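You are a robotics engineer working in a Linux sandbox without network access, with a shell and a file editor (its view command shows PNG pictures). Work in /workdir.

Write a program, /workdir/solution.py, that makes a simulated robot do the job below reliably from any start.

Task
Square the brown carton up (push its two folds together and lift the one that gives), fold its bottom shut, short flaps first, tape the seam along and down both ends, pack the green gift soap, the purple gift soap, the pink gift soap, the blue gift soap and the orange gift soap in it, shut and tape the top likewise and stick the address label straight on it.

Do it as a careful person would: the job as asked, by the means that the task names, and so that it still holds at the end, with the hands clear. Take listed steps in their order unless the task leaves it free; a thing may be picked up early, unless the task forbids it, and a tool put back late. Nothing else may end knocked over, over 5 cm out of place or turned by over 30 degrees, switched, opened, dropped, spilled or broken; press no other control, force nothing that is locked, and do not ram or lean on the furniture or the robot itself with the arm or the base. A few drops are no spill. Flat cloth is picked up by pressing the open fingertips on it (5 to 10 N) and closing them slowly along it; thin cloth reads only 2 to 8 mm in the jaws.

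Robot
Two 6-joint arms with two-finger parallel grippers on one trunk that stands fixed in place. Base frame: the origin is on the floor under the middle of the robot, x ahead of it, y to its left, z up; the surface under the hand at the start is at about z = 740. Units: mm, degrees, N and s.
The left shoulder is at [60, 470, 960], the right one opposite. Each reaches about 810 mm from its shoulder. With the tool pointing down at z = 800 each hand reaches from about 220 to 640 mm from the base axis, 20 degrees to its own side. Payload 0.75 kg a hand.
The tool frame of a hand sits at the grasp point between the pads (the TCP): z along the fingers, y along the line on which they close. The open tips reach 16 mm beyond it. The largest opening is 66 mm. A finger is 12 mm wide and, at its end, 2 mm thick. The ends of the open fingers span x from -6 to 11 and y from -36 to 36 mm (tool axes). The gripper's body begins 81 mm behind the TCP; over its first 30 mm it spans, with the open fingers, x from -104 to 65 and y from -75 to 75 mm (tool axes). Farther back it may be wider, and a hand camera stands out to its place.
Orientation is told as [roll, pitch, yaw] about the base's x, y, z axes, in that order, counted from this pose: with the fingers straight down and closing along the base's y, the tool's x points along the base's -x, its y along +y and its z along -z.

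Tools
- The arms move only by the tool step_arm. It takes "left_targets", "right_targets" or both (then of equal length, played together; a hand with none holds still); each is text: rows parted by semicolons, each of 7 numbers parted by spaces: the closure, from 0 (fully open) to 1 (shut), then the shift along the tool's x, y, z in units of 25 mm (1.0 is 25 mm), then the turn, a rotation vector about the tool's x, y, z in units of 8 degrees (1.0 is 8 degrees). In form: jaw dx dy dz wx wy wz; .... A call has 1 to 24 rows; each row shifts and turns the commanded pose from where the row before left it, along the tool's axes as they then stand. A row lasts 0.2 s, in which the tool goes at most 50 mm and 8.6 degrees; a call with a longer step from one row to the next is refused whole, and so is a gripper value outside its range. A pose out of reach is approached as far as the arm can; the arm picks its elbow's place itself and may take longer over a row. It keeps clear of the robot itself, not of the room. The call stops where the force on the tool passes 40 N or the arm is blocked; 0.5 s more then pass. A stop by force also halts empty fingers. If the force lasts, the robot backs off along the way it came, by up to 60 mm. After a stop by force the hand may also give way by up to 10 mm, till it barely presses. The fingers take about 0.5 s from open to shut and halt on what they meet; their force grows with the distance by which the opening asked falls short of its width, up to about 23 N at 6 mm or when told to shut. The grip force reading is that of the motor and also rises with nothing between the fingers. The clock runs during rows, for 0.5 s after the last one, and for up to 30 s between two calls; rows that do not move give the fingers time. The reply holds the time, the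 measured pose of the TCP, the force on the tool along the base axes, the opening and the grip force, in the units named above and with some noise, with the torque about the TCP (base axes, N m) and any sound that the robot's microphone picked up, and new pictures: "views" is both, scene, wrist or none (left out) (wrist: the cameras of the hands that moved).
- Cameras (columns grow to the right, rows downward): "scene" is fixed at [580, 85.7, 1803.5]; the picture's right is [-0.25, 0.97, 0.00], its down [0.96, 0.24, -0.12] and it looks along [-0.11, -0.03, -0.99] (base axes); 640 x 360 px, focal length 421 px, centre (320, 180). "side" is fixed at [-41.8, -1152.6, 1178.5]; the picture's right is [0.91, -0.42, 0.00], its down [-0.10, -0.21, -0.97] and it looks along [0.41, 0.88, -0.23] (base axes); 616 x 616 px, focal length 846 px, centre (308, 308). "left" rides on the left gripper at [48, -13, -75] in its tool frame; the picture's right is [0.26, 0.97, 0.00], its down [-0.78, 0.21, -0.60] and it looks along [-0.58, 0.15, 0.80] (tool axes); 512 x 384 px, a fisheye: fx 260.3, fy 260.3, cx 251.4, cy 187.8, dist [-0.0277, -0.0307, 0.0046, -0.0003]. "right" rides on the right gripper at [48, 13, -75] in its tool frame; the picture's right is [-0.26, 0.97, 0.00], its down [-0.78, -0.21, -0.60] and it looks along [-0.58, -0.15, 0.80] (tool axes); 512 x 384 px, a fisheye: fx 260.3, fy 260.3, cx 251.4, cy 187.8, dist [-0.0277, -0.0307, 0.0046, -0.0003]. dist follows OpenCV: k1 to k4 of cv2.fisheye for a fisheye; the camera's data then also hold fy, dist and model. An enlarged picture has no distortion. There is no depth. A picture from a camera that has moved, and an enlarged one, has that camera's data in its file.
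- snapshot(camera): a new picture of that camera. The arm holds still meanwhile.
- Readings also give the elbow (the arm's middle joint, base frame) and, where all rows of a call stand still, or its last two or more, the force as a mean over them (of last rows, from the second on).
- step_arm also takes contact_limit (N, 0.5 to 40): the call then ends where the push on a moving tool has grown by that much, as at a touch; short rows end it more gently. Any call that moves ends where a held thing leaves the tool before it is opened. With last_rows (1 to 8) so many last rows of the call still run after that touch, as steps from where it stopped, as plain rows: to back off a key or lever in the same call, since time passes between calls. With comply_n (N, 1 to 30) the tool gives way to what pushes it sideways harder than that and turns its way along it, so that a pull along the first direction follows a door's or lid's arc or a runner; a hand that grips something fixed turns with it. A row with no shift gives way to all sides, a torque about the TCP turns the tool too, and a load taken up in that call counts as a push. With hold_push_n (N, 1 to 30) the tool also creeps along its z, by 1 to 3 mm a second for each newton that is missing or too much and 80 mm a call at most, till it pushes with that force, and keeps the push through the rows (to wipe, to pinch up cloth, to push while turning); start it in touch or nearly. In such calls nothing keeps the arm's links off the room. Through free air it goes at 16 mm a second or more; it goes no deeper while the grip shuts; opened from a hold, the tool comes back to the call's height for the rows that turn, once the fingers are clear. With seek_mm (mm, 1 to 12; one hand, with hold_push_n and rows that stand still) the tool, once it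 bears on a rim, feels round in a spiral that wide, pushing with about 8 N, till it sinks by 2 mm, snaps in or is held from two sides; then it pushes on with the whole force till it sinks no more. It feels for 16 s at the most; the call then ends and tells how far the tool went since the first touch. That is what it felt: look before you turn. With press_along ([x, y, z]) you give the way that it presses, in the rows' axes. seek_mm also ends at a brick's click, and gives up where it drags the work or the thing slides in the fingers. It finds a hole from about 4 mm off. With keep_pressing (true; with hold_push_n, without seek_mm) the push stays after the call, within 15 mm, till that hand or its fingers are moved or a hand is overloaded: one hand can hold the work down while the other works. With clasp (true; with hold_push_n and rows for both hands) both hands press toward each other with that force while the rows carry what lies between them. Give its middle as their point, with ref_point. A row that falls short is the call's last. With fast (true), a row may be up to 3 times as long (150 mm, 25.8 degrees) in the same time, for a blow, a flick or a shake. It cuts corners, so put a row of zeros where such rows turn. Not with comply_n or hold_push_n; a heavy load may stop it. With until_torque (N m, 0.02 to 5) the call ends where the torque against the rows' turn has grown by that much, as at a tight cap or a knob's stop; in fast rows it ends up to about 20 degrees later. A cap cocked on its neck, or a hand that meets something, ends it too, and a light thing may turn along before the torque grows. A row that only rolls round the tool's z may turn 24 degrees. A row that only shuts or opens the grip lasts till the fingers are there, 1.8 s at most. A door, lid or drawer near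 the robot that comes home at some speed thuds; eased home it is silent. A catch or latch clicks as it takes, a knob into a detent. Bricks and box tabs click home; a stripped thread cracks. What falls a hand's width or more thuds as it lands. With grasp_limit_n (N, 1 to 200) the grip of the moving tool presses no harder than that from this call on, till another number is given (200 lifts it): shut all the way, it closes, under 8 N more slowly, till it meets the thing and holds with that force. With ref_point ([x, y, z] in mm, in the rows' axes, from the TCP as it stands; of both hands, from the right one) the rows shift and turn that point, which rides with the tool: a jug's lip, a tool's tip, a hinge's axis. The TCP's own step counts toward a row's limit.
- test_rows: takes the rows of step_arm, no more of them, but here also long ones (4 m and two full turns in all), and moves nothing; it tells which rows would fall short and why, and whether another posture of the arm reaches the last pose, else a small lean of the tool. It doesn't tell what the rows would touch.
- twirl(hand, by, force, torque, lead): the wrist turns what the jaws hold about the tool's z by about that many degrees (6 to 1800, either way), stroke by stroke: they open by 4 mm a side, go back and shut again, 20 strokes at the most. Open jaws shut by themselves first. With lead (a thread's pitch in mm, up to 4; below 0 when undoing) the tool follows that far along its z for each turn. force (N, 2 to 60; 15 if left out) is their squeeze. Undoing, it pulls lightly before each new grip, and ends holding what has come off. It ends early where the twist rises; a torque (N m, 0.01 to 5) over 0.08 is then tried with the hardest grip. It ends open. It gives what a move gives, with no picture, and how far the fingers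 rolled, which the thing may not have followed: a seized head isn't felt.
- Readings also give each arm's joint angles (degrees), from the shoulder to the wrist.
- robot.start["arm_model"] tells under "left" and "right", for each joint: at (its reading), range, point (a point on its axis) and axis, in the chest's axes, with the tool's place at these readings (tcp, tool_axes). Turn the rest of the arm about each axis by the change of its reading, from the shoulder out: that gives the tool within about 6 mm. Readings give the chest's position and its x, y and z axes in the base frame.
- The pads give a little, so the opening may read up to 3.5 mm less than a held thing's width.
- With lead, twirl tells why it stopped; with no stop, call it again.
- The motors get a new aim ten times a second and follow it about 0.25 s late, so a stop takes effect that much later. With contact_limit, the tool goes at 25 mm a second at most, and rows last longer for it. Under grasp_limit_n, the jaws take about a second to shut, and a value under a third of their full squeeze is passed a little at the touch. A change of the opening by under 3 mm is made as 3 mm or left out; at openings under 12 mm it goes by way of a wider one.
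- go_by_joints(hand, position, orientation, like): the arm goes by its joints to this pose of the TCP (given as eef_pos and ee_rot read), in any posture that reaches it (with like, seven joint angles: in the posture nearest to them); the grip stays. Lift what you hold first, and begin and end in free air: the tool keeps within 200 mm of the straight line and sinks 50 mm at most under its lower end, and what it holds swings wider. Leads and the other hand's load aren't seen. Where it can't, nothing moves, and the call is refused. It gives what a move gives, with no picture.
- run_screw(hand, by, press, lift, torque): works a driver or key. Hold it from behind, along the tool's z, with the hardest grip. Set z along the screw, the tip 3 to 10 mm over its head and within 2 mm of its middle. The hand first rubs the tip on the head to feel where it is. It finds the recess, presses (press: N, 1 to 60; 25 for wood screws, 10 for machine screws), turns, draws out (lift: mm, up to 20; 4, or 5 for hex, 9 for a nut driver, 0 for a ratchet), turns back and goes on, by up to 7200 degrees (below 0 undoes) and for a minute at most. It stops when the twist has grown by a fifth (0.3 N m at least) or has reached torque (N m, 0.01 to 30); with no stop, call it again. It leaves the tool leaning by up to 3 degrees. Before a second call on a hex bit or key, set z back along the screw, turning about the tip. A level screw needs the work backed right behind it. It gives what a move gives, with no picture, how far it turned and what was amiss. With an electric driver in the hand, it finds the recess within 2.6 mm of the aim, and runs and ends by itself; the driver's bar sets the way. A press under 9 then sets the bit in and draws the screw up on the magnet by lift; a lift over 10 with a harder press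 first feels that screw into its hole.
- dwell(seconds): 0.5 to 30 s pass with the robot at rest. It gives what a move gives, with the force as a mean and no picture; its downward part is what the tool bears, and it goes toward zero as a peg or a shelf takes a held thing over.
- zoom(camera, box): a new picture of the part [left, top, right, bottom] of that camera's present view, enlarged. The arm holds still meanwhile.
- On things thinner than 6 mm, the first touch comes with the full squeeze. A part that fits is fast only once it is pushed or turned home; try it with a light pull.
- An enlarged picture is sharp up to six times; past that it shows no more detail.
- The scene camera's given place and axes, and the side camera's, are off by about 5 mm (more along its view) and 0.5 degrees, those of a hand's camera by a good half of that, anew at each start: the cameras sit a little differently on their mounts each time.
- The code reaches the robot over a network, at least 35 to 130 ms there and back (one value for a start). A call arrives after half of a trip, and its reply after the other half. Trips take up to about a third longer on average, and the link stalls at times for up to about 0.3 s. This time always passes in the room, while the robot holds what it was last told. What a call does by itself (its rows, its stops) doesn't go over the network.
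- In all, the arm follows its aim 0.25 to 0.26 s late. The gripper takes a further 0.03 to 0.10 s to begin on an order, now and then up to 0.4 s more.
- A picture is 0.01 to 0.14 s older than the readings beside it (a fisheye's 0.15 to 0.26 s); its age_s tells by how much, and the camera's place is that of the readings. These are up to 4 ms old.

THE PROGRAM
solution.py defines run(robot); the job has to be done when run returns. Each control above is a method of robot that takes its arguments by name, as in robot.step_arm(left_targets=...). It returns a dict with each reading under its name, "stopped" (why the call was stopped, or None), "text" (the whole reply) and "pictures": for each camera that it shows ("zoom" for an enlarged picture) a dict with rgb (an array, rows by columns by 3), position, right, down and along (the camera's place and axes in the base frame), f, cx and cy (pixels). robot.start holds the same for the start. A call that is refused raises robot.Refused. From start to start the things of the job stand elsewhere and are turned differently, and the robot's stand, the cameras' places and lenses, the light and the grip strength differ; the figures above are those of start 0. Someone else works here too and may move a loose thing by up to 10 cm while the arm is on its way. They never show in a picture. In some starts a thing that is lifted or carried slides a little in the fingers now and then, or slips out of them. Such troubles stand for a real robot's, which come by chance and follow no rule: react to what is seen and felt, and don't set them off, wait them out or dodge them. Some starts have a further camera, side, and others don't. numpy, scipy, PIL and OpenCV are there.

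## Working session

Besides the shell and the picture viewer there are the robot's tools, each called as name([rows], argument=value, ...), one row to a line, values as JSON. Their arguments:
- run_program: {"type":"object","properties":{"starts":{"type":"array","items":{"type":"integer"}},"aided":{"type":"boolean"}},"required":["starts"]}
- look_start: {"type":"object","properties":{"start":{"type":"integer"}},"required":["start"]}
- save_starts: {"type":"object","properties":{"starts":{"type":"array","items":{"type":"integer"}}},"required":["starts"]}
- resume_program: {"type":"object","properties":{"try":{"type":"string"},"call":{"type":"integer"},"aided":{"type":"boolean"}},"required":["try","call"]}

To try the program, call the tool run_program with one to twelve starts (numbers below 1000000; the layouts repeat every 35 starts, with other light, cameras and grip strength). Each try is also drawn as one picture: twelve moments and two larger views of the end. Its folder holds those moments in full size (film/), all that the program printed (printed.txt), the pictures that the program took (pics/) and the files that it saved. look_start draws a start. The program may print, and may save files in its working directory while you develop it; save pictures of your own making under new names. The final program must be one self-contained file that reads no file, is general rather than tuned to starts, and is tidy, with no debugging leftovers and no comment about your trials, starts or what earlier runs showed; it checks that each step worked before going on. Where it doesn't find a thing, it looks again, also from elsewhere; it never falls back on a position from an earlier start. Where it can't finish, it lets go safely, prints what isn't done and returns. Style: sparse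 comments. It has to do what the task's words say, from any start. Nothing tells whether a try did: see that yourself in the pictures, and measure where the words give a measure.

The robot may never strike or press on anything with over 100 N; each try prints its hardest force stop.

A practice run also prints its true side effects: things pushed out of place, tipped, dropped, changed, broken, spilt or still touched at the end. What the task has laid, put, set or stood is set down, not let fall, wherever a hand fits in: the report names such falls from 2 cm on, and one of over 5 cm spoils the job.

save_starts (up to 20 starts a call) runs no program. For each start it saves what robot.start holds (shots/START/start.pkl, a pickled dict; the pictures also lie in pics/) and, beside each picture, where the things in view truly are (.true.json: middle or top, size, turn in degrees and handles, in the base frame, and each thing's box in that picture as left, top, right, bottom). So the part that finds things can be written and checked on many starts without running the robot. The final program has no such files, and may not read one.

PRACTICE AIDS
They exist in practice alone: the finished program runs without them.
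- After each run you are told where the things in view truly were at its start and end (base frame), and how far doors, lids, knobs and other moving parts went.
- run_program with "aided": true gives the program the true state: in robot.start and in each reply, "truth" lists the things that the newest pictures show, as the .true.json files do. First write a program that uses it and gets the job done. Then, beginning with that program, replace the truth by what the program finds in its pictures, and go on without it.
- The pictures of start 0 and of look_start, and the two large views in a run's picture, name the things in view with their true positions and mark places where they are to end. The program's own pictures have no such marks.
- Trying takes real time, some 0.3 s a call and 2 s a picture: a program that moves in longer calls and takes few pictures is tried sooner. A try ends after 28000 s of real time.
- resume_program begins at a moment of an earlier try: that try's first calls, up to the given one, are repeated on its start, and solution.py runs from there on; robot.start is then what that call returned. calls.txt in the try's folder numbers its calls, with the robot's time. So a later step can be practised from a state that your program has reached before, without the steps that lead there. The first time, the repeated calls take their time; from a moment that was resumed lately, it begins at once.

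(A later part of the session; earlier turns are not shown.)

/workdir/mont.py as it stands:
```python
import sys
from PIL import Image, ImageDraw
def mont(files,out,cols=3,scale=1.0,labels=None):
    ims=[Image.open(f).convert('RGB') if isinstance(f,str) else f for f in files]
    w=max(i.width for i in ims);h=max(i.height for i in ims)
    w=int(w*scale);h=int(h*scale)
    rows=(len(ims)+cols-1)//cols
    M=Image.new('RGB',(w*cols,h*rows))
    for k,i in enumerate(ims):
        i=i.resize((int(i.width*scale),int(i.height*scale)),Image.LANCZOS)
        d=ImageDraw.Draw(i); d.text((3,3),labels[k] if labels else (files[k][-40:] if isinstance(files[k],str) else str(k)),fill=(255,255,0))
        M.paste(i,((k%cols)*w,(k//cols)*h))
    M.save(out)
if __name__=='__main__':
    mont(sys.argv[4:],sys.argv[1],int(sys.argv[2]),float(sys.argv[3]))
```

View /workdir/v/a.png

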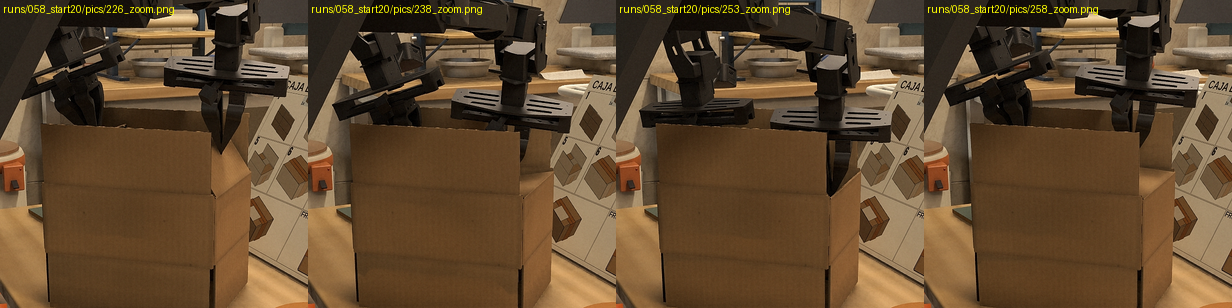

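```bash
cd /workdir && ls && ls runs | tail -20
```

```text
__pycache__
camfit.py
hist.py
idfit.py
last.sh
lib1.py
mk.sh
mont.py
pics
rect.py
rect2.py
runs
shots
side.sh
solution.py
src
start0
t1.py
t2.py
t3.py
t4.py
tab.py
tab2.py
v
039_start20
040_start20
041_start20
042_start20
043_start20
044_start20
045_start20
046_start20
047_start20
048_start20
049_start20
050_start20
051_start20
052_start20
053_start20
054_start20
055_start20
056_start20
057_start20
058_start20
```

```bash
cd /workdir && cat src/base0.py src/arm1.py src/dev.py
```

```text
import time
import numpy as np
from scipy.spatial.transform import Rotation as Rot
np.set_printoptions(precision=1, suppress=True, linewidth=170)
R0=np.diag([-1.,1,-1])
def A(*a): return np.array(a,float)
def unit(v): v=np.asarray(v,float); return v/np.linalg.norm(v)
def rv(axis,deg): return Rot.from_rotvec(unit(axis)*np.radians(deg)).as_matrix()
def Rz(d): return rv([0,0,1],d)
def from_rpy(r): return Rot.from_euler('xyz',r,degrees=True).as_matrix()@R0
def to_rpy(R): return Rot.from_matrix(R@R0).as_euler('xyz',degrees=True)
def rotvec(R): return np.degrees(Rot.from_matrix(R).as_rotvec())
def frame(z,y):
    z=unit(z); y=np.asarray(y,float); y=unit(y-z*(y@z)); return np.column_stack([np.cross(y,z),y,z])
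def rvec(r): return Rot.from_rotvec(np.radians(r)).as_matrix()
SIDE={'left':-1.,'right':1.}
LIM=np.array([[-175,175],[-104,70],[2,178],[-175,175],[-105,126],[-175,175]],float)
STICK=A(.13,.29,.2,.18,.24,.13)
STICK_LOAD=A(0,.055,.045,0,0,0)
SAG=A(0,.11,.1,.6,.35,0)
KP=1.8*A(43,265,227,10,37,10.4)
TIP=A(0,0,16)
NOISE=A(.2,4,2,.06,.3,.05)
Z=A(0,0,1)
O=np.zeros(3)
def tn(a): return np.tan(np.radians(a))
def sn(a): return np.sin(np.radians(a))
def cs(a): return np.cos(np.radians(a))
def Ry(d):
    c,s=np.cos(np.radians(d)),np.sin(np.radians(d)); return np.array([[c,0,s],[0,1,0],[-s,0,c]])
def Rz(d):
    c,s=np.cos(np.radians(d)),np.sin(np.radians(d)); return np.array([[c,-s,0],[s,c,0],[0,0,1]])
def shoulder(h): return A(60,-470*SIDE[h],960)
def chain(h,q):
    s=SIDE[h]; B=Rz(s*q[0]); U=B@Ry(q[1]); F=B@Ry(q[1]+q[2]); G=F@Rz(s*q[3]); W=G@Ry(q[4]); R=W@Rz(s*q[5])
    o=shoulder(h); e=o+U@A(60,0,300); w=e+F@A(0,0,300)
    return w+199.7*R[:,2],R,[(o,A(0,0,s)),(o,B[:,1]),(e,B[:,1]),(w,s*F[:,2]),(w,G[:,1]),(w,s*R[:,2])]
def fk(h,q): return chain(h,q)[:2]
def jac(h,q,tip=TIP):
    p,R,ax=chain(h,q); X=p+R@tip
    return np.array([np.r_[np.cross(a,X-o)/1000,a] for o,a in ax]).T
def weight(h,q,load=0):
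    p,R,ax=chain(h,q); o,e,w=ax[1][0],ax[2][0],ax[3][0]
    M=[(1,.8,o+.8*(e-o)),(2,1.1,(e+w)/2),(5,1.1,w+90*R[:,2]),(5,load,p+60*R[:,2])]
    return np.array([sum(m*9.81e-3*((c-o)[0]*a[1]-(c-o)[1]*a[0]) for k,m,c in M if k>=j) for j,(o,a) in enumerate(ax)])
def wrap(a): return (a+180)%360-180
def ik_all(h,p,R):
    s=SIDE[h]; w=p-199.7*R[:,2]-shoulder(h)
    d=np.linalg.norm(w); U=np.hypot(60,300)
    if d>U+299: return []
    psi=np.degrees(np.arctan2(w[1],w[0]))
    a=np.degrees(np.arccos(np.clip((U*U+d*d-300**2)/(2*U*d),-1,1)))
    e=180-np.degrees(np.arccos(np.clip((U*U+300**2-d*d)/(2*U*300),-1,1)))
    up=np.degrees(np.arctan2(np.hypot(w[0],w[1]),w[2]))-a
    q2=up-11.31; q4=e+11.31
    W=(Rz(psi)@Ry(q2+q4)).T@R
    out=[]
    for sg in (1,-1):
        b=sg*np.degrees(np.arccos(np.clip(W[2,2],-1,1)))
        al=np.degrees(np.arctan2(sg*W[1,2],sg*W[0,2])); ga=np.degrees(np.arctan2(sg*W[2,1],-sg*W[2,0]))
        out.append(A(s*psi,q2,q4,s*al,b,s*ga))
    return out
def margin(q): return float(np.min(np.minimum(q-LIM[:,0],LIM[:,1]-q)))
def ik(h,p,R,near=None):
    c=[q for q in ik_all(h,np.asarray(p,float),R) if margin(q)>0]
    if not c: return None
    if near is None: return c[0]
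    return min(c,key=lambda q:np.abs(q-near).max())
def aim(az,el,roll=0):
    return Rz(az)@Ry(90+el)@Rz(roll)
class Hand:
    def __init__(s,name):
        s.name=name; s.jaw=0.; s.bias=np.zeros(6); s.load=0.; s.lean=np.zeros(6); s.tip=TIP; s.push=np.zeros(3)
    @property
    def X(s): return s.p+s.R@s.tip
    @property
    def gX(s): return s.gp+s.gR@s.tip
    def rest(s):
        s.gp,s.gR,s.gq=s.p.copy(),s.R.copy(),s.q.copy(); s.cp,s.cR=s.gp,s.gR; s.lean=np.zeros(6); s.push=np.zeros(3)
class Bot:
    def __init__(s,robot):
        s.robot=robot; s.H={h:Hand(h) for h in SIDE}; s.truth={}; s.n=0; s.hist=[]
        s.take(robot.start)
        for H in s.H.values(): H.rest()
        s.L,s.R=s.H['left'],s.H['right']
    def take(s,r):
        s.r=r
        if 'left_eef_pos' in r:
            s.t=r['time_s']
            for h,H in s.H.items():
                H.p=np.array(r[h+'_eef_pos'],float); H.R=from_rpy(r[h+'_ee_rot']); H.F=np.array(r.get(h+'_mean force',r[h+'_force']),float)
                H.T=np.array(r[h+'_wrist_torque']); H.gap=r[h+'_finger_gap']; H.ff=r[h+'_finger_force']
                H.q=np.delete(np.array(r[h+'_joint angles'],float),2)
                q=ik(h,H.p,H.R,H.q)
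                if q is not None and abs(H.q[4])>8 and np.abs(q-H.q).max()<5: H.q=q
        for t in r.get('truth',None) or []: s.truth[t['name'].replace('brown carton ','')]=dict(t,t=s.t)
        return r
    def call(s,f,**k):
        s.n+=1
        return s.take(getattr(s.robot,f)(**k))
    def rows(s,H,path):
        "path: (X,R,jaw,F) a row; gives the commands that make the soft joints follow it"
        out=[]; q0=H.gq; lean=H.lean; cp,cR=H.cp,H.cR
        for X,R,jaw,F in path:
            p=X-R@H.tip; q=ik(H.name,p,R,q0)
            assert q is not None,('unreachable',H.name,X,to_rpy(R))
            assert np.abs(q-q0).max()<60,('branch',H.name,q0,q)
            lean=np.clip(lean+(q-q0)/0.04,-1,1); q0=q
            g=weight(H.name,q,H.load)
            p2,R2=fk(H.name,q+H.bias-SAG*g+(STICK+STICK_LOAD*np.abs(g))*lean+np.degrees(jac(H.name,q,H.tip)[:3].T@F/KP))
            k=int(max(np.linalg.norm(p2-cp)/49,np.linalg.norm(rotvec(cR.T@R2))/8.5))+1
            r=rotvec(cR.T@R2)
            for i in range(1,k+1): out.append(dict(cp=cp+(p2-cp)*i/k,cR=cR@rvec(r*i/k),gp=p,gR=R,gq=q,lean=lean,jaw=jaw,push=F))
            cp,cR=p2,R2
        return out
    def play(s,paths,**kw):
        paths={h:s.rows(s.H[h],v) for h,v in paths.items()}
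        n=max(len(v) for v in paths.values())
        paths={h:v+[v[-1]]*(n-len(v)) for h,v in paths.items()}
        for i in range(0,n,24):
            args={}
            for h,v in paths.items():
                H=s.H[h]; p,R=H.cp,H.cR; rows=[]
                for w in v[i:i+24]:
                    rows.append('%.4f %.5f %.5f %.5f %.5f %.5f %.5f'%(w['jaw'],*R.T@(w['cp']-p)/25,*rotvec(R.T@w['cR'])/8)); p,R=w['cp'],w['cR']
                args[h+'_targets']=';'.join(rows)
            r=s.call('step_arm',views='none',**args,**kw)
            for h,v in paths.items():
                H=s.H[h]; H.__dict__.update(v[min(i+24,n)-1])
                if r['stopped']: H.rest()
                s.hist.append(dict(h=h,n=s.n,qc=ik(h,H.cp,H.cR,H.q),q=H.q,gq=H.gq,F=H.F,T=H.T,lean=H.lean))
            if r['stopped']:
                for H in s.H.values(): H.rest()
                print('STOP',s.n,r['stopped']); return r
            for ln in r['text'].split('\n'):
                if any(w in ln for w in('short','sound','heard','click','thud')): print('NOTE',s.n,ln)
        return r
    def line(s,h,way,v=100,w=40,n=None):
        "way: list of dict(X=,R=,jaw=,F=) or tuples (X,R,jaw,F); None keeps"
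        H=s.H[h]; X,R,j,F=H.gX,H.gR,H.jaw,H.push; out=[]
        for wp in way:
            wp=tuple(wp)+(None,)*(4-len(wp))
            X2=X if wp[0] is None else np.array(wp[0],float); R2=R if wp[1] is None else wp[1]; j=j if wp[2] is None else wp[2]
            F2=F if wp[3] is None else np.array(wp[3],float)
            r=rotvec(R.T@R2); k=n or max(1,int(np.ceil(max(np.linalg.norm(X2-X)/(v*.2),np.linalg.norm(r)/(min(w,38)*.2),np.linalg.norm(F2-F)/3))))
            for i in range(1,k+1): out.append((X+(X2-X)*i/k,R@rvec(r*i/k),j,F+(F2-F)*i/k))
            X,R,F=X2,R2,F2
        return out
    def move(s,h,*way,v=100,w=38,**kw): return s.play({h:s.line(h,way,v,w)},**kw)
    def both(s,wl,wr,v=100,w=38,**kw): return s.play({'left':s.line('left',wl,v,w),'right':s.line('right',wr,v,w)},**kw)
    def grip(s,h,j,rows=3,**kw): H=s.H[h]; return s.play({h:[(H.gX,H.gR,j,H.push)]*rows},**kw)
    def jump(s,h,X,R,q=None):
        H=s.H[h]; p=np.array(X,float)-R@H.tip; q=ik(h,p,R) if q is None else q
        assert q is not None,('unreachable',h,p)
        r=s.call('go_by_joints',hand=h,position=[float(x) for x in p],orientation=[float(x) for x in to_rpy(R)],like=[float(x) for x in np.insert(q,2,0)])
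        H.rest()
        if r['stopped']: print('STOP',r['stopped'])
        else: H.cp,H.cR,H.gp,H.gR=p,R,p,R; H.gq=ik(h,p,R,H.q)
    def trim(s,*hs,n=2,tol=1.0):
        for i in range(n):
            todo=[s.H[h] for h in hs if np.linalg.norm(s.H[h].gX-s.H[h].X)>tol]
            if not todo: break
            for H in todo:
                e=H.gq-H.q; big=np.abs(e)>0.05
                H.bias=np.clip(H.bias+.7*e*(np.abs(H.lean)>.99)*big,-.35,.35)
                H.lean=np.where(big,np.sign(e),H.lean)
            s.play({H.name:[(H.gX,H.gR,H.jaw,H.push)]*2 for H in todo})
    def resist(s,H):
        "the force that would take up the joints' lag"
        W=jac(H.name,H.q,H.tip)[:3].T/NOISE[:,None]
        return np.linalg.solve(W.T@W+np.eye(3)/25,W.T@(np.radians(H.gq-H.q)*KP/NOISE))
    def follow(s,paths,fmax=12,tol=4,tries=3,v=60,gain=.8):
        for i in range(len(next(iter(paths.values())))):
            for k in range(tries):
                rows={}
                for h,way in paths.items():
                    H=s.H[h]; F=H.push+gain*s.resist(H); F*=min(1,fmax/max(np.linalg.norm(F),1e-6))
                    rows[h]=s.line(h,[(way[i][0],way[i][1],None,F)],v)
                r=s.play(rows)
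                if r['stopped']: return False
                if all(np.linalg.norm(s.H[h].gX-s.H[h].X)<tol for h in paths): break
        return True
    def go(s,h,*way,tol=1.0,**kw):
        r=s.move(h,*way,**kw)
        if not r['stopped']: s.trim(h,tol=tol)
        return r
    def show(s,tag,h=None):
        for H in ([s.H[h]] if h else s.H.values()):
            print(f'#{s.n} {tag} {H.name[0]} X',H.X,'err',H.X-H.gX,'push',H.push,'F',H.F,'gap',H.gap)
    def snap(s,cam): return s.call('snapshot',camera=cam)['pictures'][cam]
    def zoom(s,cam,X,size):
        p=s.cams[cam]; Hh,W=p['rgb'].shape[:2]
        d=np.array(X)-p['position']; z=d@p['along']; c=A(p['cx']+p['f']*(d@p['right'])/z,p['cy']+p['f']*(d@p['down'])/z)
        hh=min(size*p['f']/z/2,Hh/2); w=hh*W/Hh
        c=np.clip(c,[w,hh],[W-w,Hh-hh])
        return s.call('zoom',camera=cam,box=[int(c[0]-w),int(c[1]-hh),int(c[0]+w),int(c[1]+hh)])['pictures']['zoom']
    def carton(s):
        T=s.truth; o=[]
        for k in ['right wall','left wall','back wall','left bottom flap','right bottom flap','front bottom flap','back bottom flap','left top flap','right top flap','front top flap','back top flap']:
            if k in T and T[k]['t']>=s.t-1.5: o.append(''.join(w[0] for w in k.split()[:2])+'=%.0f'%T[k]['now'])
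        c=T.get('brown carton')
        if c and c['t']>=s.t-1.5: o.append('C%s y%.0f t%.0f'%(c['centre'],c['yaw'],c['tilt']))
        print(f'#{s.n} carton',' '.join(o))
    def arc(s,h,*qs,v=150,w=38):
        H=s.H[h]; q0=H.gq; out=[]
        for q in qs:
            P=[fk(h,q0+(q-q0)*t) for t in np.linspace(0,1,21)]
            k=int(20*max(max(np.linalg.norm(a[0]-c[0])/(v*.2),np.linalg.norm(rotvec(a[1].T@c[1]))/(w*.2)) for a,c in zip(P,P[1:])))+1
            for i in range(1,k+1):
                p,R=fk(h,q0+(q-q0)*i/k); out.append((p+R@H.tip,R,H.jaw,np.zeros(3)))
            q0=q
        return out
    def swing(s,h,X,R,**kw):
        H=s.H[h]; q=ik(h,np.array(X,float)-R@H.tip,R,H.gq); assert q is not None,('unreachable',h,X)
        return s.play({h:s.arc(h,q,**kw)})
def track(h,poses,tip,q):
    out=[]
    for X,R in poses:
        c=ik_all(h,X-R@tip,R)
        if not c: return None
        q2=min(c,key=lambda k:np.abs(wrap(k-q)).max()); q=q+wrap(q2-q); out.append(q)
    return np.array(out)
def branches(h,poses,tip):
    X,R=poses[0]; out=[]
    for q in ik_all(h,X-R@tip,R):
        T=track(h,poses,tip,q)
        if T is not None: out.append((min(min(margin(k) for k in T),2*np.abs(T[:,4]).min()),T))
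    return sorted(out,key=lambda t:-t[0])
def prepare(b,h,options,park):
    "options: lists of poses; goes to park in the posture that serves the best of them"
    H=b.H[h]; best=None
    for i,poses in enumerate(options):
        for m,T in branches(h,[(park,poses[0][1])]+poses,H.tip)[:1]:
            if best is None or m>best[0]: best=(m,T,i)
    m,T,i=best; print(h,'margin %.0f'%m,i,T[1],T[-1])
    b.jump(h,park,options[i][0][1],T[0]); return i
import pickle,os,glob
KEEP='load cp cR gp gR gq lean bias jaw push tip'.split()
def begin(robot,frm=None):
    "frm: (run dir, call) when resumed"
    b=Bot(robot)
    if frm:
        S=pickle.load(open(f'/workdir/runs/{frm[0]}/state.pkl','rb'))
        b.n=frm[1]; b.log={k:v for k,v in S['log'].items() if k<=b.n}; b.cams=S['cams']; b.v={}
        if b.n in b.log and 'v' in b.log[b.n]:
            for h,H in b.H.items(): H.__dict__.update(b.log[b.n][h])
            b.v=pickle.loads(b.log[b.n]['v']); b.truth=dict(b.log[b.n]['truth'],**b.truth)
        else: print('no mark')
    else:
        b.log={}; b.cams=robot.start['pictures']; b.v={}
    return b
def mark(b,tag=''):
    b.log[b.n]={h:{k:getattr(H,k) for k in KEEP} for h,H in b.H.items()}; b.log[b.n]['v']=pickle.dumps(b.v); b.log[b.n]['truth']=dict(b.truth)
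    pickle.dump({'log':b.log,'cams':b.cams,'hist':b.hist},open('state.pkl','wb')); print('MARK',b.n,tag,'t',b.t)
def gunR(azd,th):
    d=Rz(azd)@A(1,0,0)
    gx=-Z*cs(th)-d*sn(th); gy=-d*cs(th)+Z*sn(th)
    return np.column_stack([gx,gy,np.cross(gx,gy)])
def true_gun(b):
    from scipy.optimize import least_squares
    g=b.truth['red tape gun']; hp=A(*g['handles'][0]); d=A(*g['centre'])-hp; G0=b.R.R@b.v['G']
    def f(r):
        G=rvec(r)@G0; return np.r_[G@A(93.5,17.5,0)-d,2*(np.degrees(np.arccos(G[2,2]))-g['tilt']),.01*r]
    G=rvec(least_squares(f,O+.01).x)@G0
    return hp+G@A(232.5,-33,0),G,rotvec(G0.T@G)
def gunlook(b,C,dl,tag,size=330,at=None):
    H=b.R; b.zoom('side',H.X+Z*40 if at is None else at,size); X,G,r=true_gun(b); M=Rz(dl).T
    f=lambda v:(M@v)[[1,0,2]]
    print(b.n,tag,'unz read',f(H.X-C),'true',f(X-C),'slip',r,'push',f(H.push),'res',f(b.resist(H)),'F',f(H.F),'gap',H.gap)
```

```bash
cd /workdir && cat src/e2.py; cat mk.sh side.sh last.sh; ls src
```

```text
def run(robot):
    b=begin(robot,('043_start20',175)); b.R.tip=TIP
    C=A(430,-19,740); dl=49; u=Rz(dl)@A(0,1,0); n=Rz(dl)@A(1,0,0)
    def look(tag):
        b.zoom('side',C+[0,0,190],400); b.zoom('scene',C+[0,0,190],300); b.carton(); b.show(tag)
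    def pose(h,a,off=3):
        s=-SIDE[h]; inw=-s*u; l=np.interp(a,[40,100,150],[52,42,36])
        X=C+s*u*111+n*20+Z*163+l*(inw*sn(a)+Z*cs(a))+off*(-inw*cs(a)+Z*sn(a))
        ln,lo=(15,np.interp(a,[0,80,150],[3,10,3])) if h=='right' else (10,np.interp(a,[0,90,150],[25,20,5]))
        return X,frame(-Z+tn(ln)*n+tn(lo)*inw,u)
    def sweep(a0,a1,k): return {h:[pose(h,a) for a in np.linspace(a0,a1,k+1)[1:]] for h in SIDE}
    X,R=pose('left',0,off=30); b.swing('left',X+u*40+Z*60,R); b.grip('left',1); b.go('left',(X,))
    X,R=pose('right',0,off=20); b.grip('right',1); b.move('right',(X-u*20-n*50+Z*50,R),(X-n*30,R),(X,R)); mark(b)
    b.follow(sweep(-15,45,4)); look(45); b.follow(sweep(45,90,3)); look(90); b.follow(sweep(90,155,4),tol=6); look(155)
    b.call('dwell',seconds=8); b.both(*[[pose(h,a)+(None,O) for a in (140,120,100,80,60)] for h in SIDE]); look(0); mark(b)
#!/bin/bash
cd /workdir; cat src/base0.py src/arm1.py src/dev.py "$@" > solution.py; python3 -m py_compile solution.py
#!/bin/bash
# side.sh cols scale n : montage of the last n square (side cam) zooms
cd /workdir; d=${4:-$(ls -d runs/* | tail -1)}
f=$(python3 -c "
import glob,sys
from PIL import Image
f=[x for x in sorted(glob.glob('$d/pics/*.png'),key=lambda s:int(s.split('/')[-1].split('_')[0])) if '/000_' not in x and len(set(Image.open(x).size))==1]
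print(' '.join(f[-$3:]))")
python3 mont.py v/a.png $1 $2 $f
#!/bin/bash
# last.sh cols scale [n] [rundir]: montage of the last n pictures of the newest run
cd /workdir; d=${4:-$(ls -d runs/* | tail -1)}
f=$(ls $d/pics/*.png | grep -v '/000_' | tail -${3:-4})
python3 mont.py v/a.png $1 $2 $f; echo $d $(echo $f | wc -w)
arm0.py
arm1.py
base0.py
dev.py
e1.py
e2.py
e3.py
```

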